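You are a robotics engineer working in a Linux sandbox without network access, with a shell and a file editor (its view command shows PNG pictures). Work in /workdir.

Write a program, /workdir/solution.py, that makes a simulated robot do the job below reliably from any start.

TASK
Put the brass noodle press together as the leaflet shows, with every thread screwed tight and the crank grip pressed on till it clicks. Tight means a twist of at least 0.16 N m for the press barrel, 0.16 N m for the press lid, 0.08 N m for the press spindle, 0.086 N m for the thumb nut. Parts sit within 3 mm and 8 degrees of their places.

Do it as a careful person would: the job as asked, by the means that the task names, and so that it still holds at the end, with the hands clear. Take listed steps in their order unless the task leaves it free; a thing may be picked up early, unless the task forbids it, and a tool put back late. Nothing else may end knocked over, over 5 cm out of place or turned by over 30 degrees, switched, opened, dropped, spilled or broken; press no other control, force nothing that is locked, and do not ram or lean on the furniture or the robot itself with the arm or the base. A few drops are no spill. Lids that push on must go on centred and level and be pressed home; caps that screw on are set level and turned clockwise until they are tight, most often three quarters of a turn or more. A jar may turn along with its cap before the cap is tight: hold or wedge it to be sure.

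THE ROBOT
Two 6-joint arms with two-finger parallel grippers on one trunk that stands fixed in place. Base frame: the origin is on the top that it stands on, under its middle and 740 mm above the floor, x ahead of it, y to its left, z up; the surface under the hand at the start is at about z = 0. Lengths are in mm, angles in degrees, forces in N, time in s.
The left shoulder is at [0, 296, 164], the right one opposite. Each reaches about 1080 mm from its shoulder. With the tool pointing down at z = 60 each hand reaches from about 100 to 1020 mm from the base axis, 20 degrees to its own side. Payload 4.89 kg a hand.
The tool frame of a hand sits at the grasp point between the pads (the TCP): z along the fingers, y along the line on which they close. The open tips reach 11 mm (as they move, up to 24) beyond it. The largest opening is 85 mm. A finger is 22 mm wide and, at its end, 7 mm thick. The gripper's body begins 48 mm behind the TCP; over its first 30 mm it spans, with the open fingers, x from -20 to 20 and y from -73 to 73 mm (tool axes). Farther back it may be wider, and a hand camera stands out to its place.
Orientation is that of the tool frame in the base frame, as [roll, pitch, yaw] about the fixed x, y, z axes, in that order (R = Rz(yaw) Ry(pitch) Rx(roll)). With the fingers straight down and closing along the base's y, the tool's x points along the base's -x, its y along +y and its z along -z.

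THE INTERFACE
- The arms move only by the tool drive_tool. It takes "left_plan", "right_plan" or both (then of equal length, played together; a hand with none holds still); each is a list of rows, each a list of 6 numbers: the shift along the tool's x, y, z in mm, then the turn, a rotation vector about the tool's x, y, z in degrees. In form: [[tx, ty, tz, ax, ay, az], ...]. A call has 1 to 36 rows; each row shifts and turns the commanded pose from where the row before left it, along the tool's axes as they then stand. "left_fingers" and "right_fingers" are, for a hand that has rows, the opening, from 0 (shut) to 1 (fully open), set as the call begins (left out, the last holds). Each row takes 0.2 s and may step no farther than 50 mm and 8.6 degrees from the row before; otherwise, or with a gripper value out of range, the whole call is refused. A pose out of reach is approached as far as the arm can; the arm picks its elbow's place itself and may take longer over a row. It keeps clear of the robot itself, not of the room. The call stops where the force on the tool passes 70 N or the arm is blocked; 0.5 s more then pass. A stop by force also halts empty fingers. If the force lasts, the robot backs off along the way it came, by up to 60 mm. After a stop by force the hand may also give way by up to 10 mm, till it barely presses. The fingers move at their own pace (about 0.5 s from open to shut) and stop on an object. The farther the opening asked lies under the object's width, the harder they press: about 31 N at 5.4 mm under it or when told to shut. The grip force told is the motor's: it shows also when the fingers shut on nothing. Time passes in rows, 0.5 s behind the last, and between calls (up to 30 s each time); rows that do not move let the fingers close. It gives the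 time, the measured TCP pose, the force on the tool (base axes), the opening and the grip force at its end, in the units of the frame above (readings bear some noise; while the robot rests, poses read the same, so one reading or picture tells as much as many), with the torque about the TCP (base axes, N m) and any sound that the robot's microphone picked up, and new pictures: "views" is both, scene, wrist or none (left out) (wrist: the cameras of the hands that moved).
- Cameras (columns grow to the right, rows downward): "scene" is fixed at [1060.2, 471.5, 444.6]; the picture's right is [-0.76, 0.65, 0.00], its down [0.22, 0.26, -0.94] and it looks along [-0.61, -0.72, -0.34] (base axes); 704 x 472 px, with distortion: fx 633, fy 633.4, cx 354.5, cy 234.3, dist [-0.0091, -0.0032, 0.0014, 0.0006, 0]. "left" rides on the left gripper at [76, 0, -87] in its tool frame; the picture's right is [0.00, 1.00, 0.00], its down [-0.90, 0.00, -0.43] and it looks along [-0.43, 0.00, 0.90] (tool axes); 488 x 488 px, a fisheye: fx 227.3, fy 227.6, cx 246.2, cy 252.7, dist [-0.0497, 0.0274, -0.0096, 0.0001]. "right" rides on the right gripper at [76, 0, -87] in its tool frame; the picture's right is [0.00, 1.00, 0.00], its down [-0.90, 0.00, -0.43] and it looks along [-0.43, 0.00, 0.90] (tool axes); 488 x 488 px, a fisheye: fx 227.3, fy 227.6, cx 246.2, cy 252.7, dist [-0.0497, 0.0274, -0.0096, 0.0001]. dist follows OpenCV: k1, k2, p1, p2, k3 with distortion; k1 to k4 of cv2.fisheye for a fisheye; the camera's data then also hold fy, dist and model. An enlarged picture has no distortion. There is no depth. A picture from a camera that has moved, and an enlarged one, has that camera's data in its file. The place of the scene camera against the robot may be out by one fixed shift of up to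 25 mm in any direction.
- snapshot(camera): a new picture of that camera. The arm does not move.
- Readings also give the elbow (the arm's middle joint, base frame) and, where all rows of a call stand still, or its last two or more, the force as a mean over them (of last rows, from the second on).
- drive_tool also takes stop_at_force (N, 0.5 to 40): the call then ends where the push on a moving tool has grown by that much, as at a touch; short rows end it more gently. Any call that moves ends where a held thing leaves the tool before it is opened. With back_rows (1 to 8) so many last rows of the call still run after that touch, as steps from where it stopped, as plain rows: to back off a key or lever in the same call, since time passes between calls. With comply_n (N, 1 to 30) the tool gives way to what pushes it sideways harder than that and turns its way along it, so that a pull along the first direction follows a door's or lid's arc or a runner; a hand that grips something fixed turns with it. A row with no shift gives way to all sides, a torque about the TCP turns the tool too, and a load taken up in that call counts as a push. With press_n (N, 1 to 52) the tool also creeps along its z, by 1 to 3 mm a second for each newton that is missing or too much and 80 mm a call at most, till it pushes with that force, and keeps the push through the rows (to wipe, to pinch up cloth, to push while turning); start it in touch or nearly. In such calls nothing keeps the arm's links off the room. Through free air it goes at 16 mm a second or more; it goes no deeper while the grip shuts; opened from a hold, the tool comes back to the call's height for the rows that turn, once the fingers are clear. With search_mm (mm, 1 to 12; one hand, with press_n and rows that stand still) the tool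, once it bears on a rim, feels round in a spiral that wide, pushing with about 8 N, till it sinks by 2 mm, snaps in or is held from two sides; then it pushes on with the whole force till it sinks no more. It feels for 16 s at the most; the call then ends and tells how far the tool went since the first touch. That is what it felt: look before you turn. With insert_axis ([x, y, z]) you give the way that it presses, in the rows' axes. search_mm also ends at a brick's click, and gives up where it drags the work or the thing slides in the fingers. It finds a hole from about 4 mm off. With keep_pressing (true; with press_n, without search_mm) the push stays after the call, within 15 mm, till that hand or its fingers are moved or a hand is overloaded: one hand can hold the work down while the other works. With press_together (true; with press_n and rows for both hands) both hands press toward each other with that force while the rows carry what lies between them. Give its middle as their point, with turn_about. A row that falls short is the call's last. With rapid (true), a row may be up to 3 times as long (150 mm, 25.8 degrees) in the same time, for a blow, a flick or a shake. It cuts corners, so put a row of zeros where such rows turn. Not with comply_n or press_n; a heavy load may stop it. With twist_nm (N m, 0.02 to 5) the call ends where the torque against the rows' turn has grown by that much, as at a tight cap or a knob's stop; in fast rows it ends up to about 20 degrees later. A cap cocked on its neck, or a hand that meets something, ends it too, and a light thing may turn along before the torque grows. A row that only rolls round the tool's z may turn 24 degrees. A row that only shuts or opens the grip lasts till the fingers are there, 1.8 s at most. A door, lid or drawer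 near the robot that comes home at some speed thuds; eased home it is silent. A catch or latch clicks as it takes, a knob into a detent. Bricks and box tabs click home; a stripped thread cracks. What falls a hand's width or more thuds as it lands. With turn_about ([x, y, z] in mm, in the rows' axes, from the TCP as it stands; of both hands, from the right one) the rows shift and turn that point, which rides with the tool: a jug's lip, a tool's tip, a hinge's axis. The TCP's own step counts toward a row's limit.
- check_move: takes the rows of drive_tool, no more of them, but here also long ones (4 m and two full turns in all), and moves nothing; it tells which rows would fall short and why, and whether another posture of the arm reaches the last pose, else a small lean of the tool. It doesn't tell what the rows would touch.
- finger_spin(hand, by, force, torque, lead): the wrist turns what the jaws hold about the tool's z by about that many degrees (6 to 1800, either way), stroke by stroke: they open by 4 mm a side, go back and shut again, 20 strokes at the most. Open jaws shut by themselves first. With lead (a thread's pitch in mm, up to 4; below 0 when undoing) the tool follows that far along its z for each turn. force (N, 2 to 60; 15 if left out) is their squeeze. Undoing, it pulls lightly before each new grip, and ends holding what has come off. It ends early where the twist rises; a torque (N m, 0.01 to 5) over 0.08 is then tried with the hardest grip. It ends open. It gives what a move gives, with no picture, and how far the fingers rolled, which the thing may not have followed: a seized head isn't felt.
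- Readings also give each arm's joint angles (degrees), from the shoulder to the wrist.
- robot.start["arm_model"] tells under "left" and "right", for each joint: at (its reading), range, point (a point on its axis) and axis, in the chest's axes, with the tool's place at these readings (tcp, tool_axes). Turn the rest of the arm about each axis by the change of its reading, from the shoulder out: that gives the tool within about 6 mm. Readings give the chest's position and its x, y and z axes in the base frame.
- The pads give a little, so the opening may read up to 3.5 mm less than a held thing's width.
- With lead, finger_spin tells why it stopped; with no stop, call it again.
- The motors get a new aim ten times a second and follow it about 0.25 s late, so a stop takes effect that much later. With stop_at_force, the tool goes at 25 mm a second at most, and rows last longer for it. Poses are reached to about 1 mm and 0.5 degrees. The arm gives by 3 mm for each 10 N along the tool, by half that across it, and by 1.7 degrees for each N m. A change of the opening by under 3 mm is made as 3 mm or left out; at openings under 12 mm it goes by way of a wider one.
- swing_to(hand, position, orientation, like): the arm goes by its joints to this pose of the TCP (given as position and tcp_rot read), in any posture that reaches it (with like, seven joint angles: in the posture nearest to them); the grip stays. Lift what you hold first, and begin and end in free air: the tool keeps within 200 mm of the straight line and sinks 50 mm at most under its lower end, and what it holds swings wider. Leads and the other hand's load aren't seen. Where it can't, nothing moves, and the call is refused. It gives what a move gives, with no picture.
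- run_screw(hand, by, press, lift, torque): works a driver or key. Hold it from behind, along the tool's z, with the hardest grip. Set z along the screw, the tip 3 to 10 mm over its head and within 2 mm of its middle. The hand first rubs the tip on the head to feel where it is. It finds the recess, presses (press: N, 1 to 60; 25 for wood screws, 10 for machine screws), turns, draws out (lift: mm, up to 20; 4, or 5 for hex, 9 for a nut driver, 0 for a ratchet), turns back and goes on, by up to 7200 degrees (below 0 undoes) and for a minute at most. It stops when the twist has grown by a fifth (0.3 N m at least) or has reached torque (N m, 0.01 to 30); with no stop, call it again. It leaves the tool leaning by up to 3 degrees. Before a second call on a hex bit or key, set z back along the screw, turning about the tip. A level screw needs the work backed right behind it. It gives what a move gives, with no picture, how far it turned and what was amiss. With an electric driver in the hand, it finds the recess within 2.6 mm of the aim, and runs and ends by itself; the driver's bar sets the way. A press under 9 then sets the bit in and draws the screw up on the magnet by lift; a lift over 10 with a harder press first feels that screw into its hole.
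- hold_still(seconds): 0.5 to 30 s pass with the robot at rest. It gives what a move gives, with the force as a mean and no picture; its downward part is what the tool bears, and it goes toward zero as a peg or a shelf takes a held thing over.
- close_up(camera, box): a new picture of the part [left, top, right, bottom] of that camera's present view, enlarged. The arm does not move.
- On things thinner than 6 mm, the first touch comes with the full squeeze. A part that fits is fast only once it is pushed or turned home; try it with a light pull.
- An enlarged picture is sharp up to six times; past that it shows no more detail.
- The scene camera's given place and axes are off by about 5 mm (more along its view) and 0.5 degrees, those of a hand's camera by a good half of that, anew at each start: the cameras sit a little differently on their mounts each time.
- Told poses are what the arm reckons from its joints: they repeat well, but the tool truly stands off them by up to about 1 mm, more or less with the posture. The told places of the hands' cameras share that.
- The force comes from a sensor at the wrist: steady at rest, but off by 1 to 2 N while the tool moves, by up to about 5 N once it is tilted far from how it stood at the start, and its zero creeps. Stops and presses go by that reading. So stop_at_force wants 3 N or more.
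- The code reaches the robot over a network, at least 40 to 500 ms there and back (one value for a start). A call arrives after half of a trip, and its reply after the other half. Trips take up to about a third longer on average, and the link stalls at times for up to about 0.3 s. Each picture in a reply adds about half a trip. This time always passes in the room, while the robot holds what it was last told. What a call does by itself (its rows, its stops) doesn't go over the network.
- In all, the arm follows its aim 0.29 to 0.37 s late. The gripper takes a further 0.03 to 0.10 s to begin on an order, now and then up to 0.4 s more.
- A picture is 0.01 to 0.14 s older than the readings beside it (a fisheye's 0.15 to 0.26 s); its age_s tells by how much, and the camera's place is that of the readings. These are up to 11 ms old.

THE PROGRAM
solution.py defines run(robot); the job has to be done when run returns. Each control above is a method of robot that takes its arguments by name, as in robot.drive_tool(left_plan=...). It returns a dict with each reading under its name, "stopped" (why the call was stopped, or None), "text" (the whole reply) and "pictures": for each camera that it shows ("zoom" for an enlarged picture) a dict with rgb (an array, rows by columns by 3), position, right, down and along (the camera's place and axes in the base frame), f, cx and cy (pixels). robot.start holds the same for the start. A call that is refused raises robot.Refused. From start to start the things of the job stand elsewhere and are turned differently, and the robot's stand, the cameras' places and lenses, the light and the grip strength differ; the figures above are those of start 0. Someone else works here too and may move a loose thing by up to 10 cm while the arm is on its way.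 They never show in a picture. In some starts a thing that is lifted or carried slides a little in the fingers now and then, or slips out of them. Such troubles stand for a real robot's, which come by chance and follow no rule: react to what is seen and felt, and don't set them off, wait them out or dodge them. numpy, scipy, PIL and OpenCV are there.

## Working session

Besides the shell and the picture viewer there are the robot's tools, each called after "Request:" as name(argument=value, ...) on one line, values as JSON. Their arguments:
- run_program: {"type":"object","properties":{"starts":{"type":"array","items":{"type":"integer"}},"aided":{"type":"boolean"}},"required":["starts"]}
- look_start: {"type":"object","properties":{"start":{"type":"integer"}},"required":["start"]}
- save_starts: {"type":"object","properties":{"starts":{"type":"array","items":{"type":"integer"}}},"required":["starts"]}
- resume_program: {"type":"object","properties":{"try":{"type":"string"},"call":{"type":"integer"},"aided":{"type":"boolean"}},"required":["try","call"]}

Start 0 reads:
t: 0.0
left_position: [560.3, 29.5, 347.9]
left_tcp_rot: [-179.9, 0.0, -180.0]
left_wrist_force: [0.0, 0.0, 0.0]
left_wrist_torque: [0.0, 0.0, 0.0]
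left_width: 85.0
left_gripper_force: 0.0
left_joint angles: [25.8, 17.6, 0.0, 69.3, 87.0, 89.9, 25.8]
left_elbow: [173.1, 358.0, 569.1]
right_position: [432.5, -357.7, 288.1]
right_tcp_rot: [180.0, 0.0, 180.0]
right_wrist_force: [0.0, 0.0, 0.0]
right_wrist_torque: [0.0, 0.0, 0.0]
right_width: 85.0
right_gripper_force: 0.1
right_joint angles: [-11.3, -18.9, 0.0, 114.1, 95.3, 90.0, -11.2]
right_elbow: [-72.9, -386.0, 565.8]
chest position: [-0.0, 0.0, 163.9]
chest axes: [[1.0, 0.0, 0.0], [0.0, 1.0, 0.0], [0.0, 0.0, 1.0]]
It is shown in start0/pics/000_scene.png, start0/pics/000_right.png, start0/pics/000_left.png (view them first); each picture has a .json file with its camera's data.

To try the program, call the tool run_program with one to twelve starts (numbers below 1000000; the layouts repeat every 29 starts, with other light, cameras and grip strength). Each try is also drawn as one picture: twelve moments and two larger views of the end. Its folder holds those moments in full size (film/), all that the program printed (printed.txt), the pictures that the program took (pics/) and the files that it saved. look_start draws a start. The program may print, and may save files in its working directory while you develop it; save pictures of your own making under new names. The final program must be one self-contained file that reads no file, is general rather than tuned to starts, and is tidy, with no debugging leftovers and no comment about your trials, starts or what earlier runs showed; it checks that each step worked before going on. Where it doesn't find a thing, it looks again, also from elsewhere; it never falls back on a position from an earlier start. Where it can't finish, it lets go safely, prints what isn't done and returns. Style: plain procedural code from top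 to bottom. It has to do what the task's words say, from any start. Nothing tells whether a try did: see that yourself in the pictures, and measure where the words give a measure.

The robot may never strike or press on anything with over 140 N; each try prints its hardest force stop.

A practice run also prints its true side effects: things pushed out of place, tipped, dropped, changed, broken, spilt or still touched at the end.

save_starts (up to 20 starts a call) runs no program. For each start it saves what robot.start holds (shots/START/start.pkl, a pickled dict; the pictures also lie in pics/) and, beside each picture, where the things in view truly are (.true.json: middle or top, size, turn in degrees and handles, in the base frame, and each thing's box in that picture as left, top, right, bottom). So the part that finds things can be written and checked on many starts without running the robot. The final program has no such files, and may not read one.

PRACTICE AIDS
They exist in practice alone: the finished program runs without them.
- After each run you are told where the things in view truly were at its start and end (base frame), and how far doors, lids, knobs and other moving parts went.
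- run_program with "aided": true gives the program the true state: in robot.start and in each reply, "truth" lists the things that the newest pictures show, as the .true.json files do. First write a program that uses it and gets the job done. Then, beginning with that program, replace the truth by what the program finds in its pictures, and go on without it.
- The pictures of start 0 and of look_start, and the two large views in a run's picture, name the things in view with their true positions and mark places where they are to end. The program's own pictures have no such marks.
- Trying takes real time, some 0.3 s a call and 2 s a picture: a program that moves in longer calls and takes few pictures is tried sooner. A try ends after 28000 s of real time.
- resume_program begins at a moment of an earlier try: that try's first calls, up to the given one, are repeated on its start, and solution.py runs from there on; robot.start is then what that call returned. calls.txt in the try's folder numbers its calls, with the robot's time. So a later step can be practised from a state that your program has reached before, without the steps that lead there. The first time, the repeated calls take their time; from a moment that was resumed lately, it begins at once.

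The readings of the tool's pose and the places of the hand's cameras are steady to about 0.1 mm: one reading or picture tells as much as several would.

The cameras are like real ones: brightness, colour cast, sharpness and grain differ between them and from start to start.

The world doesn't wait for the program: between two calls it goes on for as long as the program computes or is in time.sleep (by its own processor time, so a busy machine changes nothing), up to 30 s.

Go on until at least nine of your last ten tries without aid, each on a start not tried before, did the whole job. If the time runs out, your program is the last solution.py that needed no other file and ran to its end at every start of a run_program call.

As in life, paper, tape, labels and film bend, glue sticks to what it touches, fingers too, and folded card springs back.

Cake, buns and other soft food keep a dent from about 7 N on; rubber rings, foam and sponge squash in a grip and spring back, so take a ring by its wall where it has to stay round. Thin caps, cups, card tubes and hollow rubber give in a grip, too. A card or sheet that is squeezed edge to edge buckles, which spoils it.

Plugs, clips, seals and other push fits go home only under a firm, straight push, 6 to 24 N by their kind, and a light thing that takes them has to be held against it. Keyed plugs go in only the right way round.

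```bash
cd /workdir; ls -laR . | head -50; cat start0/pics/*.json; nproc; free -g; python3 -c "import cv2, scipy, numpy; print(cv2.__version__, scipy.__version__, numpy.__version__)"
```

```text
.:
total 16
drwxr-xr-x  4 agent agent 4096 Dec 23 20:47 .
drwxr-xr-x 22 root  root  4096 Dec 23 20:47 ..
drwxr-xr-x  2 agent agent 4096 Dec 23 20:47 pics
drwxr-xr-x  3 agent agent 4096 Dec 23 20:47 start0

./pics:
total 8
drwxr-xr-x 2 agent agent 4096 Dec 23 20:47 .
drwxr-xr-x 4 agent agent 4096 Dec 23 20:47 ..

./start0:
total 12
drwxr-xr-x 3 agent agent 4096 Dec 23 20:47 .
drwxr-xr-x 4 agent agent 4096 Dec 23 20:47 ..
drwxr-xr-x 2 agent agent 4096 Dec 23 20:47 pics

./start0/pics:
total 1168
drwxr-xr-x 2 agent agent   4096 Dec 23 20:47 .
drwxr-xr-x 3 agent agent   4096 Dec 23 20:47 ..
-rw-r--r-- 1 agent agent    270 Jan  1  1970 000_left.json
-rw-r--r-- 1 agent agent 356775 Jan  1  1970 000_left.png
-rw-r--r-- 1 agent agent    269 Jan  1  1970 000_right.json
-rw-r--r-- 1 agent agent 319244 Jan  1  1970 000_right.png
-rw-r--r-- 1 agent agent    275 Jan  1  1970 000_scene.json
-rw-r--r-- 1 agent agent 492673 Jan  1  1970 000_scene.png
{"position": [483.5, 29.2, 434.7], "right": [0.0007, 1.0, -0.0007], "down": [0.9025, -0.0003, 0.4307], "along": [0.4307, -0.0009, -0.9025], "f": 227.3, "cx": 246.2, "cy": 252.7, "fy": 227.6, "dist": [-0.0497, 0.0274, -0.0096, 0.0001], "model": "fisheye", "age_s": 0.171}{"position": [356.4, -356.8, 373.9], "right": [0.0014, 1.0, 0.001], "down": [0.9022, -0.0017, 0.4312], "along": [0.4312, 0.0003, -0.9022], "f": 227.3, "cx": 246.2, "cy": 252.7, "fy": 227.6, "dist": [-0.0497, 0.0274, -0.0096, 0.0001], "model": "fisheye", "age_s": 0.203}{"position": [1060.2, 471.5, 444.6], "right": [-0.7612, 0.6485, 0.0], "down": [0.2217, 0.2602, -0.9398], "along": [-0.6094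, -0.7154, -0.3418], "f": 633.0, "cx": 354.5, "cy": 234.3, "fy": 633.4, "dist": [-0.0091, -0.0032, 0.0014, 0.0006, 0], "model": "radial", "age_s": 0.112}2
               total        used        free      shared  buff/cache   available
Mem:               3           0           3           0           0           3
Swap:              0           0           0
4.12.0 1.16.1 2.3.5
```

View /workdir/start0/pics/000_scene.png

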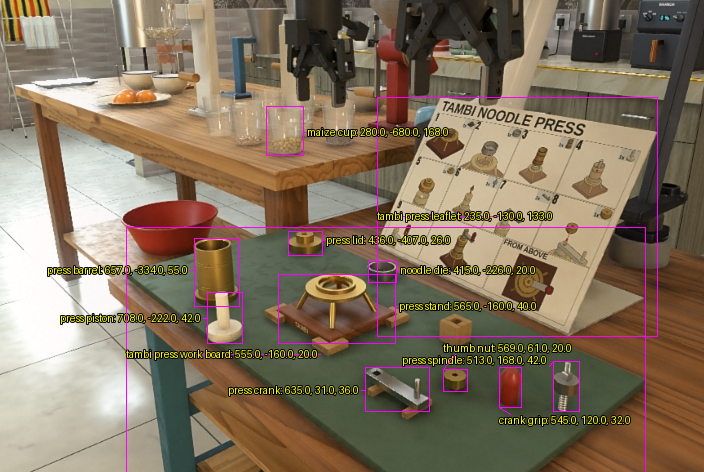

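View /workdir/start0/pics/000_right.png

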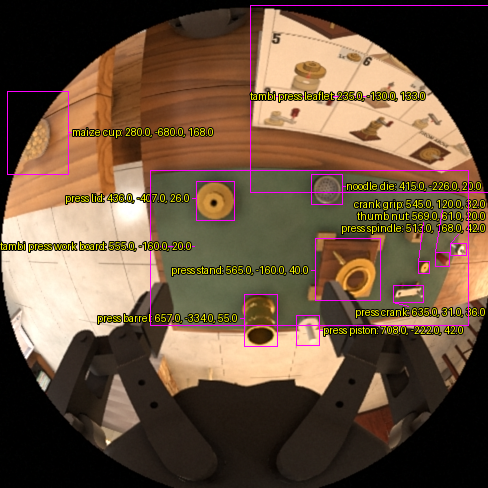

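View /workdir/start0/pics/000_left.png

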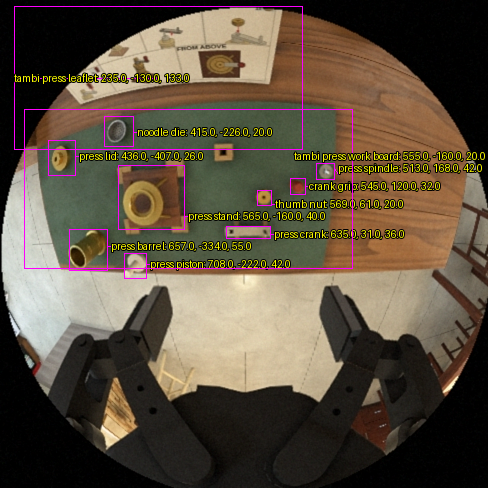

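Request:
save_starts(starts=[0,1,2,3,4,5,6,7,8,9,10,11,12,13,14,15,16,17,18,19])

```text
shots/0: start.pkl, pics/000_scene.true.json, pics/000_right.true.json, pics/000_left.true.json
shots/1: start.pkl, pics/000_scene.true.json, pics/000_right.true.json, pics/000_left.true.json
shots/2: start.pkl, pics/000_scene.true.json, pics/000_right.true.json, pics/000_left.true.json
shots/3: start.pkl, pics/000_scene.true.json, pics/000_right.true.json, pics/000_left.true.json
shots/4: start.pkl, pics/000_scene.true.json, pics/000_right.true.json, pics/000_left.true.json
shots/5: start.pkl, pics/000_scene.true.json, pics/000_right.true.json, pics/000_left.true.json
shots/6: start.pkl, pics/000_scene.true.json, pics/000_right.true.json, pics/000_left.true.json
shots/7: start.pkl, pics/000_scene.true.json, pics/000_right.true.json, pics/000_left.true.json
shots/8: start.pkl, pics/000_scene.true.json, pics/000_right.true.json, pics/000_left.true.json
shots/9: start.pkl, pics/000_scene.true.json, pics/000_right.true.json, pics/000_left.true.json
shots/10: start.pkl, pics/000_scene.true.json, pics/000_right.true.json, pics/000_left.true.json
shots/11: start.pkl, pics/000_scene.true.json, pics/000_right.true.json, pics/000_left.true.json
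shots/12: start.pkl, pics/000_scene.true.json, pics/000_right.true.json, pics/000_left.true.json
shots/13: start.pkl, pics/000_scene.true.json, pics/000_right.true.json, pics/000_left.true.json
shots/14: start.pkl, pics/000_scene.true.json, pics/000_right.true.json, pics/000_left.true.json
shots/15: start.pkl, pics/000_scene.true.json, pics/000_right.true.json, pics/000_left.true.json
shots/16: start.pkl, pics/000_scene.true.json, pics/000_right.true.json, pics/000_left.true.json
shots/17: start.pkl, pics/000_scene.true.json, pics/000_right.true.json, pics/000_left.true.json
shots/18: start.pkl, pics/000_scene.true.json, pics/000_right.true.json, pics/000_left.true.json
shots/19: start.pkl, pics/000_scene.true.json, pics/000_right.true.json, pics/000_left.true.json
```

```bash
cd /workdir; cat > solution.py <<'EOF'
import numpy as np, pickle
def run(robot):
    s = robot.start
    print({k:(v if k not in('pictures',) else list(v)) for k,v in s.items()})
    for box in ([370,90,670,340],[410,100,540,200],[510,115,660,230],[380,165,510,280],[480,180,630,330],[180,215,420,375],[350,300,600,430],[255,260,415,365],[180,225,280,355]):
        r = robot.close_up(camera='scene', box=box)
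        print(r['text'])
EOF
```

```text
(no output)
```

Request:
run_program(starts=[0], aided=true)

```text
start 0: the program ran to its end; ended at 2 s after 9 calls; force stops 0; side effects: none; picture: runs/002_start0/film.png
truly, at the start (base frame, mm): noodle die middle [415.0, -226.0, 20.0], turned -76.0 degrees; press piston middle [708.0, -222.0, 42.0], turned -47.0 degrees; press crank middle [635.0, 31.0, 36.0], turned 90.0 degrees; press barrel middle [657.0, -334.0, 55.0], turned 30.0 degrees; press lid middle [436.0, -407.0, 26.0], turned -44.0 degrees; press spindle middle [513.0, 168.0, 42.0], turned -100.0 degrees; thumb nut middle [569.0, 61.0, 20.0], turned -164.0 degrees; crank grip middle [545.0, 120.0, 32.0], turned 90.0 degrees; press stand middle [565.0, -160.0, 40.0], turned 90.0 degrees; tambi press leaflet middle [235.0, -130.0, 133.0], turned 86.0 degrees; tambi press work board middle [555.0, -160.0, 20.0], turned 90.0 degrees; maize cup middle [280.0, -680.0, 168.0], turned -90.0 degrees
truly, at the end (base frame, mm): noodle die middle [415.0, -226.0, 20.0], turned -76.0 degrees; press piston middle [708.0, -222.0, 42.0], turned -47.0 degrees; press crank middle [635.0, 31.0, 36.0], turned 90.0 degrees; press barrel middle [657.0, -334.0, 55.0], turned 30.0 degrees; press lid middle [436.0, -407.0, 26.0], turned -44.0 degrees; press spindle middle [513.0, 168.0, 42.0], turned -100.0 degrees; thumb nut middle [569.0, 61.0, 20.0], turned -164.0 degrees; crank grip middle [545.0, 120.0, 32.0], turned 90.0 degrees; press stand middle [565.0, -160.0, 40.0], turned 90.0 degrees; tambi press leaflet middle [235.0, -130.0, 133.0], turned 86.0 degrees; tambi press work board middle [555.0, -160.0, 20.0], turned 90.0 degrees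; maize cup middle [280.0, -680.0, 168.0], turned -90.0 degrees
], 'yaw': 90.0, 'tilt': 0, 'foot_top_z': [12.0, 52.0]}, {'name': 'press stand', 'centre': [565.0, -160.0, 40.0], 'size': [120.0, 120.0, 56.0], 'yaw': 90.0, 'tilt': 0, 'foot_top_z': [12.0, 68.0]}, {'name': 'tambi press leaflet', 'centre': [235.0, -130.0, 133.0], 'size': [420.0, 193.0, 265.0], 'yaw': 86.0, 'tilt': 0, 'foot_top_z': [0.0, 265.0]}, {'name': 'tambi press work board', 'centre': [555.0, -160.0, 20.0], 'size': [720.0, 340.0, 40.0], 'yaw': 90.0, 'tilt': 0, 'foot_top_z': [0.0, 40.0]}, {'name': 'maize cup', 'centre': [280.0, -680.0, 168.0], 'size': [80.0, 76.0, 95.0], 'yaw': -90.0, 'tilt': 0, 'foot_top_z': [120.0, 215.0]}], 'pictures': ['scene', 'right', 'left'], 'arm_model': {'left': {'at': [25.77, 17.64, 0.0, 69.33, 86.99, 89.94, 25.79], 'range': [[-170.0, 170.0], [-95.0, 112.0], [0.0, 0.0], [2.0, 164.0], [-66.0, 273.0], [-170.0, 170.0], [-175.0, 175.0]], 'point': [[60.0, 420.0, 0.0], [0.0, 295.7, 0.0], [0.0, 295.7, 0.0], [172.9, 357.7, 405.0], [525.5, 187.5, 425.7], [470.2, 73.1, 425.7], [560.3, 29.5, 325.8]], 'axis': [[0.0, 0.0, -1.0], [0.4348, 0.9005, 0.0], [0.0, 0.0, 0.0], [0.4348, 0.9005, 0.0], [-0.4348, -0.9005, 0.0], [0.9005, -0.4348, 0.0003], [0.0002, 0.001, 1.0]], 'slides': [False, False, False, False, False, False, False], 'tcp': [560.2, 29.4, 183.7], 'tool_axes': [[-1.0, -0.0002, 0.0002], [-0.0002, 1.0, -0.001], [-0.0002, -0.001, -1.0]]}, 'right': {'at': [-11.27, -18.86, 0.0, 114.12, 95.29, 89.97, -11.23], 'range': [[-170.0, 170.0], [-95.0, 112.0], [0.0, 0.0], [2.0, 164.0], [-66.0, 273.0], [-170.0, 170.0], [-175.0, 175.0]], 'point': [[60.0, -420.0, 0.0], [87.0, -284.7, 0.0], [87.0, -284.7, 0.0], [-73.3, -386.3, 402.2], [309.5, -462.6, 366.3], [334.3, -338.0, 366.3], [432.4, -357.5, 266.3]],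 'axis': [[0.0, 0.0, 1.0], [0.1954, 0.9807, 0.0], [0.0, 0.0, 0.0], [0.1954, 0.9807, 0.0], [-0.1954, -0.9807, 0.0], [-0.9807, 0.1954, -0.0005], [0.0006, 0.0005, -1.0]], 'slides': [False, False, False, False, False, False, False], 'tcp': [432.5, -357.5, 124.3], 'tool_axes': [[-1.0, 0.0006, -0.0006], [0.0006, 1.0, 0.0005], [0.0006, 0.0005, -1.0]]}}}
1.89 times; it has an f, cx and cy of its own
4.73 times; it has an f, cx and cy of its own
4.10 times; it has an f, cx and cy of its own
4.12 times; it has an f, cx and cy of its own
3.16 times; it has an f, cx and cy of its own
2.93 times; it has an f, cx and cy of its own
2.81 times; it has an f, cx and cy of its own
4.40 times; it has an f, cx and cy of its own
3.64 times; it has an f, cx and cy of its own
```

```bash
cd /workdir; ls -R runs/002_start0; cat runs/002_start0/calls.txt; python3 - <<'EOF'
import json
for t in json.load(open('shots/0/pics/000_scene.true.json')): print(t)
EOF
head -c 1500 runs/002_start0/printed.txt
```

```text
runs/002_start0:
calls.txt
film
film.png
pics
printed.txt
solution.py

runs/002_start0/film:
00_0s.png
01_0s.png
02_0s.png
03_0s.png
04_0s.png
05_0s.png
06_2s.png
07_2s.png
08_2s.png
09_2s.png
10_2s.png
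11_2s.png

runs/002_start0/pics:
000_left.json
000_left.png
000_right.json
000_right.png
000_scene.json
000_scene.png
001_zoom.json
001_zoom.png
002_zoom.json
002_zoom.png
003_zoom.json
003_zoom.png
004_zoom.json
004_zoom.png
005_zoom.json
005_zoom.png
006_zoom.json
006_zoom.png
007_zoom.json
007_zoom.png
008_zoom.json
008_zoom.png
009_zoom.json
009_zoom.png
1 0.1 s close_up
2 0.3 s close_up
3 0.5 s close_up
4 0.7 s close_up
5 0.9 s close_up
6 1.1 s close_up
7 1.3 s close_up
8 1.5 s close_up
9 1.6 s close_up
time_s
things
{'stopped': None, 'text': 't: 0.0\nleft_position: [560.3, 29.5, 347.9]\nleft_tcp_rot: [-179.9, 0.0, -180.0]\nleft_wrist_force: [0.0, 0.0, 0.0]\nleft_wrist_torque: [0.0, 0.0, 0.0]\nleft_width: 85.0\nleft_gripper_force: 0.0\nleft_joint angles: [25.8, 17.6, 0.0, 69.3, 87.0, 89.9, 25.8]\nleft_elbow: [173.1, 358.0, 569.1]\nright_position: [432.5, -357.7, 288.1]\nright_tcp_rot: [180.0, 0.0, 180.0]\nright_wrist_force: [0.0, 0.0, 0.0]\nright_wrist_torque: [0.0, 0.0, 0.0]\nright_width: 85.0\nright_gripper_force: 0.1\nright_joint angles: [-11.3, -18.9, 0.0, 114.1, 95.3, 90.0, -11.2]\nright_elbow: [-72.9, -386.0, 565.8]\nchest position: [-0.0, 0.0, 163.9]\nchest axes: [[1.0, 0.0, 0.0], [0.0, 1.0, 0.0], [0.0, 0.0, 1.0]]', 't': 0.0, 'left_position': [560.3, 29.5, 347.9], 'left_tcp_rot': [-179.9, 0.0, -180.0], 'left_wrist_force': [0.0, 0.0, 0.0], 'left_wrist_torque': [0.0, 0.0, 0.0], 'left_width': 85.0, 'left_gripper_force': 0.0, 'left_joint angles': [25.8, 17.6, 0.0, 69.3, 87.0, 89.9, 25.8], 'left_elbow': [173.1, 358.0, 569.1], 'right_position': [432.5, -357.7, 288.1], 'right_tcp_rot': [180.0, 0.0, 180.0], 'right_wrist_force': [0.0, 0.0, 0.0], 'right_wrist_torque': [0.0, 0.0, 0.0], 'right_width': 85.0, 'right_gripper_force': 0.1, 'right_joint angles': [-11.3, -18.9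, 0.0, 114.1, 95.3, 90.0, -11.2], 'right_elbow': [-72.9, -386.0, 565.8], 'chest position': [-0.0, 0.0, 163.9], 'chest axes': [[1.0, 0.0, 0.0], [0.0, 1.0, 0.0], [0.0, 0.0, 1.0]], 'truth': [{'name': 'noodle die', 'centre': [415.0,
```

View /workdir/runs/002_start0/pics/001_zoom.png

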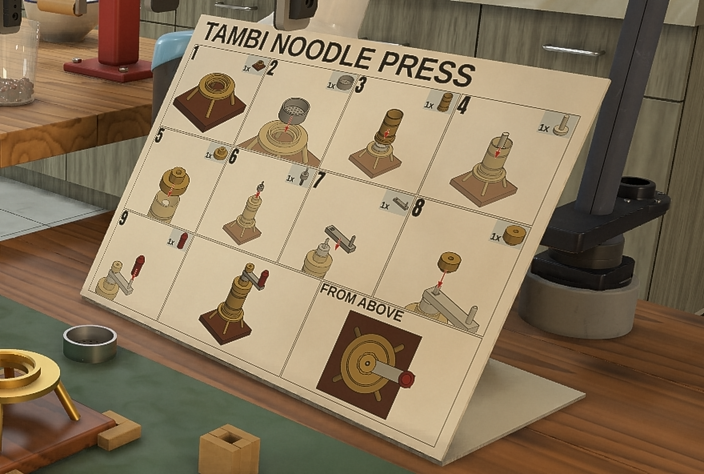

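View /workdir/runs/002_start0/pics/002_zoom.png

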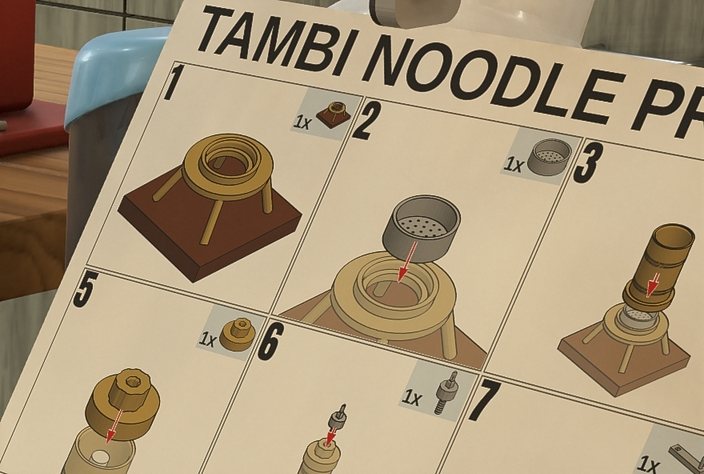

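View /workdir/runs/002_start0/pics/003_zoom.png

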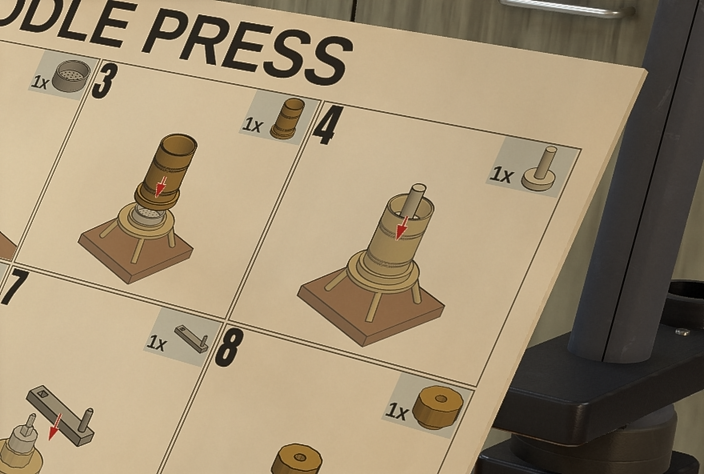

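View /workdir/runs/002_start0/pics/004_zoom.png

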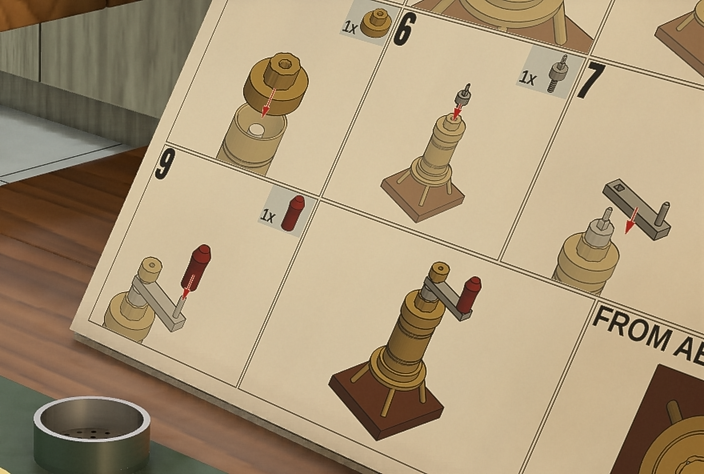

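View /workdir/runs/002_start0/pics/005_zoom.png

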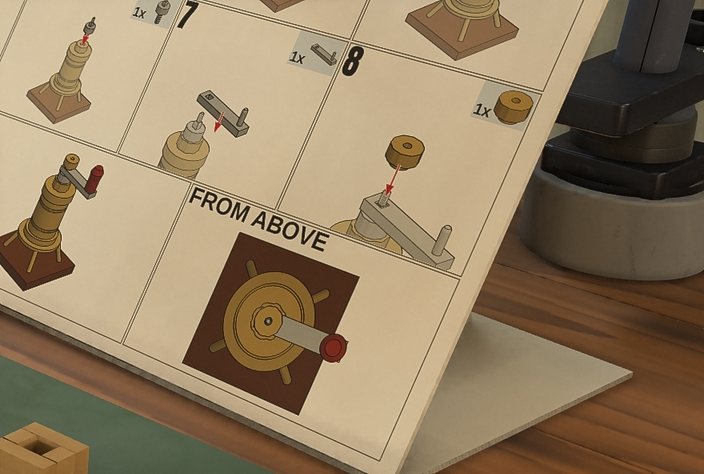

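View /workdir/runs/002_start0/pics/006_zoom.png

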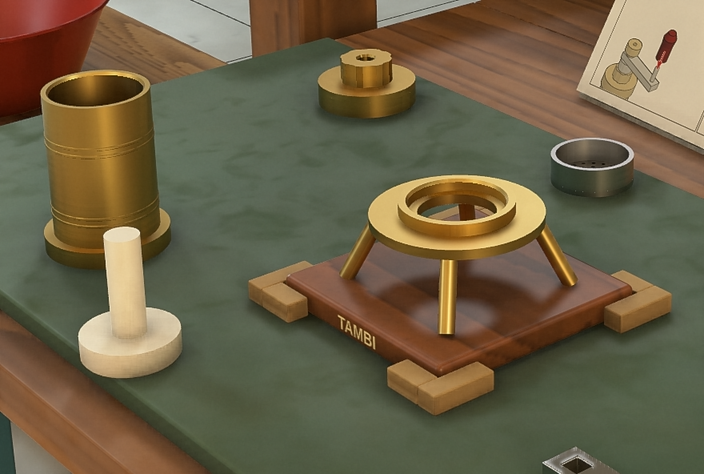

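View /workdir/runs/002_start0/pics/007_zoom.png

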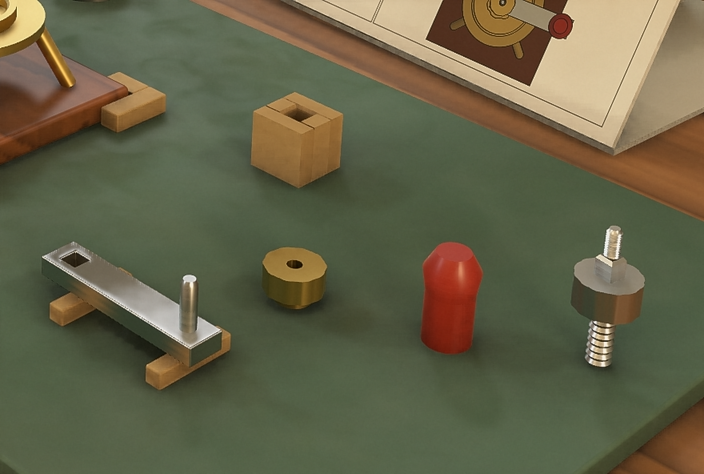

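```bash
cd /workdir; python3 - <<'EOF'
import json
d=json.load(open('shots/0/pics/000_scene.true.json'))
for t in d['things']: print(t)
EOF
```

```text
{'name': 'noodle die', 'centre': [415.0, -226.0, 20.0], 'size': [46.0, 46.0, 16.0], 'yaw': -76.0, 'tilt': 0, 'foot_top_z': [12.0, 28.0], 'box': [368, 261, 396, 282]}
{'name': 'press piston', 'centre': [708.0, -222.0, 42.0], 'size': [46.0, 46.0, 60.0], 'yaw': -47.0, 'tilt': 0, 'foot_top_z': [12.0, 73.0], 'box': [207, 292, 242, 343]}
{'name': 'press crank', 'centre': [635.0, 31.0, 36.0], 'size': [85.0, 18.0, 31.0], 'yaw': 90.0, 'tilt': 0, 'foot_top_z': [20.0, 51.0], 'box': [365, 367, 429, 411]}
{'name': 'press barrel', 'centre': [657.0, -334.0, 55.0], 'size': [64.0, 64.0, 85.0], 'yaw': 30.0, 'tilt': 0, 'foot_top_z': [12.0, 97.0], 'box': [194, 238, 239, 306]}
{'name': 'press lid', 'centre': [436.0, -407.0, 26.0], 'size': [60.0, 60.0, 28.0], 'yaw': -44.0, 'tilt': 0, 'foot_top_z': [12.0, 40.0], 'box': [288, 231, 322, 255]}
{'name': 'press spindle', 'centre': [513.0, 168.0, 42.0], 'size': [26.0, 26.0, 60.0], 'yaw': -100.0, 'tilt': 0, 'foot_top_z': [12.0, 72.0], 'box': [553, 361, 579, 411]}
{'name': 'thumb nut', 'centre': [569.0, 61.0, 20.0], 'size': [26.0, 25.0, 16.0], 'yaw': -164.0, 'tilt': 0, 'foot_top_z': [12.0, 28.0], 'box': [443, 369, 467, 391]}
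{'name': 'crank grip', 'centre': [545.0, 120.0, 32.0], 'size': [23.0, 23.0, 40.0], 'yaw': 90.0, 'tilt': 0, 'foot_top_z': [12.0, 52.0], 'box': [499, 367, 521, 407]}
{'name': 'press stand', 'centre': [565.0, -160.0, 40.0], 'size': [120.0, 120.0, 56.0], 'yaw': 90.0, 'tilt': 0, 'foot_top_z': [12.0, 68.0], 'box': [278, 274, 395, 343]}
{'name': 'tambi press leaflet', 'centre': [235.0, -130.0, 133.0], 'size': [420.0, 193.0, 265.0], 'yaw': 86.0, 'tilt': 0, 'foot_top_z': [0.0, 265.0], 'box': [377, 97, 657, 336]}
{'name': 'tambi press work board', 'centre': [555.0, -160.0, 20.0], 'size': [720.0, 340.0, 40.0], 'yaw': 90.0, 'tilt': 0, 'foot_top_z': [0.0, 40.0], 'box': [126, 227, 645, 476]}
{'name': 'maize cup', 'centre': [280.0, -680.0, 168.0], 'size': [80.0, 76.0, 95.0], 'yaw': -90.0, 'tilt': 0, 'foot_top_z': [120.0, 215.0], 'box': [266, 106, 303, 155]}
```

Request:
save_starts(starts=[29,30,31,32,33,34,35,36,37,38])

```text
shots/29: start.pkl, pics/000_scene.true.json, pics/000_right.true.json, pics/000_left.true.json
shots/30: start.pkl, pics/000_scene.true.json, pics/000_right.true.json, pics/000_left.true.json
shots/31: start.pkl, pics/000_scene.true.json, pics/000_right.true.json, pics/000_left.true.json
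shots/32: start.pkl, pics/000_scene.true.json, pics/000_right.true.json, pics/000_left.true.json
shots/33: start.pkl, pics/000_scene.true.json, pics/000_right.true.json, pics/000_left.true.json
shots/34: start.pkl, pics/000_scene.true.json, pics/000_right.true.json, pics/000_left.true.json
shots/35: start.pkl, pics/000_scene.true.json, pics/000_right.true.json, pics/000_left.true.json
shots/36: start.pkl, pics/000_scene.true.json, pics/000_right.true.json, pics/000_left.true.json
shots/37: start.pkl, pics/000_scene.true.json, pics/000_right.true.json, pics/000_left.true.json
shots/38: start.pkl, pics/000_scene.true.json, pics/000_right.true.json, pics/000_left.true.json
```

```bash
cd /workdir; mkdir -p tmp; python3 - <<'EOF'
import json, pickle, numpy as np, cv2
for s in range(20):
    d=json.load(open(f'shots/{s}/pics/000_scene.true.json'))
    st=pickle.load(open(f'shots/{s}/start.pkl','rb'))
    print(s, st['left_position'], st['right_position'], st['left_tcp_rot'], st['pictures']['scene']['position'], st['chest position'])
    print('   ', '; '.join(f"{t['name'].replace('press ','')} {t['centre'][0]:.0f},{t['centre'][1]:.0f},{t['centre'][2]:.0f} y{t['yaw']:.0f} t{t['tilt']}" for t in d['things']))
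for k in range(0,20,6):
    ims=[cv2.imread(f'shots/{s}/pics/000_scene.png') for s in range(k,min(k+6,20))]
    while len(ims)<6: ims.append(ims[0]*0)
    cv2.imwrite(f'tmp/m{k}.jpg', np.vstack([np.hstack(ims[0:2]),np.hstack(ims[2:4]),np.hstack(ims[4:6])]),[1,90])
EOF
```

```text
0 [560.3, 29.5, 347.9] [432.5, -357.7, 288.1] [-179.9, 0.0, -180.0] [1060.2  471.5  444.6] [-0.0, 0.0, 163.9]
    noodle die 415,-226,20 y-76 t0; piston 708,-222,42 y-47 t0; crank 635,31,36 y90 t0; barrel 657,-334,55 y30 t0; lid 436,-407,26 y-44 t0; spindle 513,168,42 y-100 t0; thumb nut 569,61,20 y-164 t0; crank grip 545,120,32 y90 t0; stand 565,-160,40 y90 t0; tambi leaflet 235,-130,133 y86 t0; tambi work board 555,-160,20 y90 t0; maize cup 280,-680,168 y-90 t0
1 [539.8, 153.2, 320.9] [434.4, -355.4, 331.2] [180.0, 0.0, -180.0] [1029.4  480.6  355.9] [-0.1, -0.0, 163.9]
    noodle die 552,-29,20 y73 t0; piston 567,-265,42 y93 t0; crank 635,31,36 y90 t0; barrel 432,-442,55 y79 t0; lid 569,-491,26 y97 t0; spindle 620,-276,42 y-27 t0; thumb nut 567,50,20 y-69 t0; crank grip 509,42,32 y-95 t0; stand 565,-160,40 y90 t0; tambi leaflet 228,-124,133 y91 t0; maize cup 280,-680,168 y-90 t0; tambi work board 555,-160,20 y90 t0
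2 [546.6, 128.2, 319.8] [554.6, -339.3, 274.3] [180.0, 0.0, -180.0] [1239.5  865.5  463.3] [0.1, 0.1, 163.9]
    noodle die 644,-473,20 y-126 t0; piston 420,-206,42 y69 t0; crank 635,31,36 y90 t0; barrel 421,-12,55 y6 t0; lid 453,-111,26 y-106 t0; spindle 575,210,30 y39 t0; thumb nut 535,60,20 y90 t0; crank grip 509,113,32 y-179 t0; stand 565,-160,40 y90 t0; tambi work board 555,-160,20 y90 t0; tambi leaflet 245,-108,133 y89 t0
3 [558.4, 54.2, 290.4] [290.6, -257.7, 305.4] [-180.0, 0.0, 180.0] [980.8 456.8 488.5] [-0.1, 0.1, 163.9]
    noodle die 402,-228,20 y-162 t0; piston 724,-361,42 y-167 t0; crank 635,31,36 y90 t0; barrel 643,-295,55 y-77 t0; lid 478,-418,26 y-134 t0; spindle 436,125,42 y-166 t0; thumb nut 598,112,20 y3 t0; crank grip 581,1,32 y90 t0; tambi leaflet 215,-136,133 y83 t0; stand 565,-160,40 y90 t0; tambi work board 555,-160,20 y90 t0; maize cup 280,-680,168 y-90 t0
4 [549.8, 113.7, 341.7] [475.6, -408.4, 301.3] [180.0, 0.0, -179.9] [905.3 525.5 458.7] [-0.2, 0.2, 163.9]
    noodle die 618,-409,20 y-134 t0; piston 721,-377,42 y-5 t0; crank 635,31,36 y90 t0; barrel 560,-284,55 y-159 t0; lid 446,-365,26 y-8 t0; spindle 676,-126,42 y88 t0; thumb nut 532,99,20 y-150 t0; crank grip 574,98,32 y1 t0; maize cup 280,-680,168 y-90 t0; stand 565,-160,40 y90 t0; tambi work board 555,-160,20 y90 t0; tambi leaflet 253,-131,133 y86 t0
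5 [559.1, 42.0, 257.8] [433.9, -356.0, 315.3] [180.0, 0.0, 180.0] [1338.5  543.9  642.1] [-0.1, 0.1, 163.9]
    noodle die 641,-361,20 y15 t0; piston 720,-417,42 y-173 t0; crank 635,31,36 y90 t0; barrel 405,-145,55 y118 t0; lid 495,-464,26 y-163 t0; spindle 681,-26,42 y38 t0; thumb nut 578,9,20 y-130 t0; crank grip 499,31,32 y87 t0; stand 565,-160,40 y90 t0; tambi work board 555,-160,20 y90 t0; tambi leaflet 232,-191,133 y88 t0; maize cup 280,-680,168 y-90 t0
6 [628.0, 63.4, 266.9] [545.2, -536.4, 319.4] [179.9, 0.0, 179.9] [ 961.7 -986.4  441.6] [-0.0, -0.0, 164.0]
    noodle die 503,-508,20 y90 t0; piston 403,-369,42 y178 t0; crank 635,31,36 y90 t0; barrel 712,-422,55 y92 t0; lid 718,-215,26 y-87 t0; spindle 619,-278,42 y-15 t0; thumb nut 515,11,20 y-46 t0; crank grip 595,93,32 y38 t0; stand 565,-160,40 y90 t0; maize cup 280,-680,168 y-90 t0; tambi work board 555,-160,20 y90 t0; groundnut cup 290,-820,168 y-90 t0
7 [545.9, 129.8, 274.1] [666.1, -426.7, 279.9] [-180.0, 0.0, -180.0] [ 985.5 -834.2  400.7] [0.1, 0.1, 164.0]
    noodle die 520,-334,20 y-18 t0; piston 703,-209,42 y-53 t0; crank 635,31,36 y90 t0; barrel 437,-412,55 y94 t0; lid 697,-333,26 y171 t0; spindle 649,138,42 y180 t0; thumb nut 499,102,20 y-21 t0; crank grip 583,19,32 y123 t0; stand 565,-160,40 y90 t0; tambi work board 555,-160,20 y90 t0
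8 [557.7, 60.4, 277.6] [507.9, -352.7, 274.9] [-180.0, 0.0, 180.0] [843.2 637.2 420.9] [-0.1, -0.1, 163.8]
    noodle die 430,-156,20 y-148 t0; piston 447,-321,42 y-22 t0; crank 635,31,36 y90 t0; barrel 689,-124,55 y48 t0; lid 450,-465,26 y168 t0; spindle 526,207,30 y-174 t0; thumb nut 573,79,20 y6 t0; crank grip 518,49,32 y74 t0; stand 565,-160,40 y90 t0; tambi work board 555,-160,20 y90 t0; tambi leaflet 257,-106,133 y90 t0; maize cup 280,-680,168 y-90 t0
9 [620.2, 63.5, 302.6] [469.3, -458.5, 260.5] [180.0, 0.1, 179.9] [871.3 577.4 345.2] [0.0, 0.1, 164.1]
    noodle die 438,-401,20 y-55 t0; piston 619,-491,42 y-172 t0; crank 635,31,36 y90 t0; barrel 710,-91,55 y88 t0; lid 637,-388,26 y-5 t0; spindle 686,119,42 y128 t0; thumb nut 583,30,20 y-55 t0; crank grip 615,104,32 y84 t0; maize cup 280,-680,168 y-90 t0; stand 565,-160,40 y90 t0; tambi work board 555,-160,20 y90 t0; groundnut cup 290,-820,168 y-90 t0; bean cup 130,-680,168 y-90 t0
10 [561.3, 17.9, 266.1] [259.0, -289.1, 338.4] [179.8, 0.2, -180.0] [ 768.9 -999.7  404.4] [0.2, -0.1, 164.0]
    noodle die 433,-559,20 y159 t0; piston 484,-356,42 y-137 t0; crank 585,-19,36 y90 t0; barrel 665,-365,55 y-51 t0; lid 374,-327,26 y-109 t0; spindle 509,105,42 y-87 t0; thumb nut 531,-34,20 y-171 t0; crank grip 485,51,32 y5 t0; tambi leaflet 210,-163,133 y93 t0; stand 515,-210,40 y90 t0; tambi work board 505,-210,20 y90 t0
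11 [546.1, 127.1, 324.7] [659.0, -329.5, 302.7] [180.0, 0.0, 179.9] [ 817.1 -913.6  421.9] [-0.2, -0.1, 163.9]
    noodle die 688,-83,20 y-69 t0; piston 614,-440,42 y-98 t0; crank 635,31,36 y90 t0; barrel 423,-51,55 y-70 t0; lid 651,-290,26 y45 t0; spindle 415,33,42 y33 t0; thumb nut 508,42,20 y-106 t0; crank grip 584,85,32 y81 t0; stand 565,-160,40 y90 t0; tambi work board 555,-160,20 y90 t0
12 [658.8, 204.2, 266.0] [509.3, -235.3, 314.3] [-180.0, 0.0, -180.0] [1232.6 -417.9  428.6] [0.1, 0.0, 164.0]
    noodle die 552,-184,20 y46 t0; piston 785,-147,42 y48 t0; crank 427,118,36 y135 t0; barrel 542,97,55 y-103 t0; lid 689,-93,26 y90 t0; spindle 350,-110,42 y-100 t0; thumb nut 362,64,20 y177 t0; crank grip 341,13,32 y-165 t0; tambi leaflet 296,-326,133 y130 t0; stand 513,-67,40 y135 t0; tambi work board 506,-74,20 y135 t0
13 [531.9, 178.1, 341.8] [455.1, -328.7, 274.5] [180.0, 0.0, 180.0] [1186.7  379.5  361.5] [0.1, -0.1, 164.0]
    noodle die 679,-235,20 y16 t0; piston 565,-408,42 y79 t0; crank 635,31,36 y90 t0; barrel 556,-489,55 y-110 t0; lid 416,-166,26 y19 t0; spindle 456,1,42 y126 t0; thumb nut 586,30,20 y11 t0; crank grip 558,103,32 y-36 t0; stand 565,-160,40 y90 t0; tambi work board 555,-160,20 y90 t0; tambi leaflet 222,-131,133 y84 t0; maize cup 280,-680,168 y-90 t0
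14 [542.6, 142.2, 331.1] [529.2, -328.4, 343.4] [180.0, 0.0, -180.0] [ 953.7 -856.9  377.6] [-0.1, 0.1, 164.0]
    noodle die 390,-112,20 y159 t0; piston 577,-457,42 y-152 t0; crank 585,31,36 y90 t0; barrel 362,-203,55 y-103 t0; lid 498,-369,26 y-174 t0; spindle 662,-110,42 y-166 t0; thumb nut 527,71,20 y10 t0; crank grip 543,1,32 y69 t0; stand 515,-160,40 y90 t0; tambi work board 505,-160,20 y90 t0
15 [540.1, 152.8, 342.6] [647.4, -377.0, 292.6] [-180.0, -0.1, 180.0] [ 970.2 -825.3  416.7] [0.1, 0.1, 164.0]
    noodle die 561,-34,20 y49 t0; piston 702,-109,42 y-99 t0; crank 635,31,36 y90 t0; barrel 412,-256,55 y19 t0; lid 596,-427,26 y44 t0; spindle 482,81,42 y89 t0; thumb nut 535,60,20 y90 t0; crank grip 597,65,32 y-36 t0; stand 565,-160,40 y90 t0; tambi work board 555,-160,20 y90 t0
16 [551.7, 100.4, 286.9] [454.3, -330.0, 286.7] [180.0, 0.0, 180.0] [ 903.8 -832.2  498.4] [0.1, -0.1, 164.0]
    noodle die 600,-276,20 y-2 t0; piston 688,-391,42 y-64 t0; crank 635,31,36 y90 t0; barrel 693,-99,55 y124 t0; lid 685,-201,26 y100 t0; spindle 532,-46,42 y167 t0; thumb nut 564,41,20 y-85 t0; crank grip 504,111,32 y16 t0; stand 565,-160,40 y90 t0; tambi work board 555,-160,20 y90 t0; tambi leaflet 218,-136,133 y87 t0; maize cup 280,-680,168 y-90 t0
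17 [543.2, 140.2, 342.9] [623.3, -498.9, 262.0] [-180.0, 0.0, 180.0] [ 1279.4 -1107.2   437. ] [0.1, 0.1, 163.9]
    noodle die 437,-213,20 y38 t0; piston 697,-422,42 y135 t0; crank 635,31,36 y90 t0; barrel 435,-367,55 y8 t0; lid 535,-339,26 y-155 t0; spindle 696,-144,42 y-6 t0; thumb nut 545,14,20 y126 t0; crank grip 613,119,32 y111 t0; stand 565,-160,40 y90 t0; tambi work board 555,-160,20 y90 t0
18 [553.3, 89.7, 351.9] [576.0, -322.0, 260.3] [-179.9, -0.1, 179.8] [ 779.5 -909.6  486.6] [0.1, -0.1, 164.1]
    noodle die 682,-112,20 y39 t0; piston 387,-261,42 y-7 t0; crank 635,31,36 y90 t0; barrel 643,-365,55 y146 t0; lid 603,-463,26 y-13 t0; spindle 616,140,42 y-117 t0; thumb nut 550,99,20 y-92 t0; crank grip 544,9,32 y-165 t0; stand 565,-160,40 y90 t0; tambi work board 555,-160,20 y90 t0; tambi leaflet 211,-127,133 y88 t0
19 [474.1, 25.7, 285.0] [552.3, -441.9, 320.9] [180.0, 0.0, 180.0] [1159.7 -770.1  374.7] [0.2, -0.2, 164.0]
    noodle die 700,-217,20 y-129 t0; piston 703,-366,42 y-164 t0; crank 635,31,36 y90 t0; barrel 447,-290,55 y26 t0; lid 478,-441,26 y128 t0; spindle 718,32,42 y77 t0; thumb nut 543,3,20 y77 t0; crank grip 545,120,32 y90 t0; tambi leaflet 258,-129,133 y88 t0; stand 565,-160,40 y90 t0; tambi work board 555,-160,20 y90 t0; maize cup 280,-680,168 y-90 t0
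```

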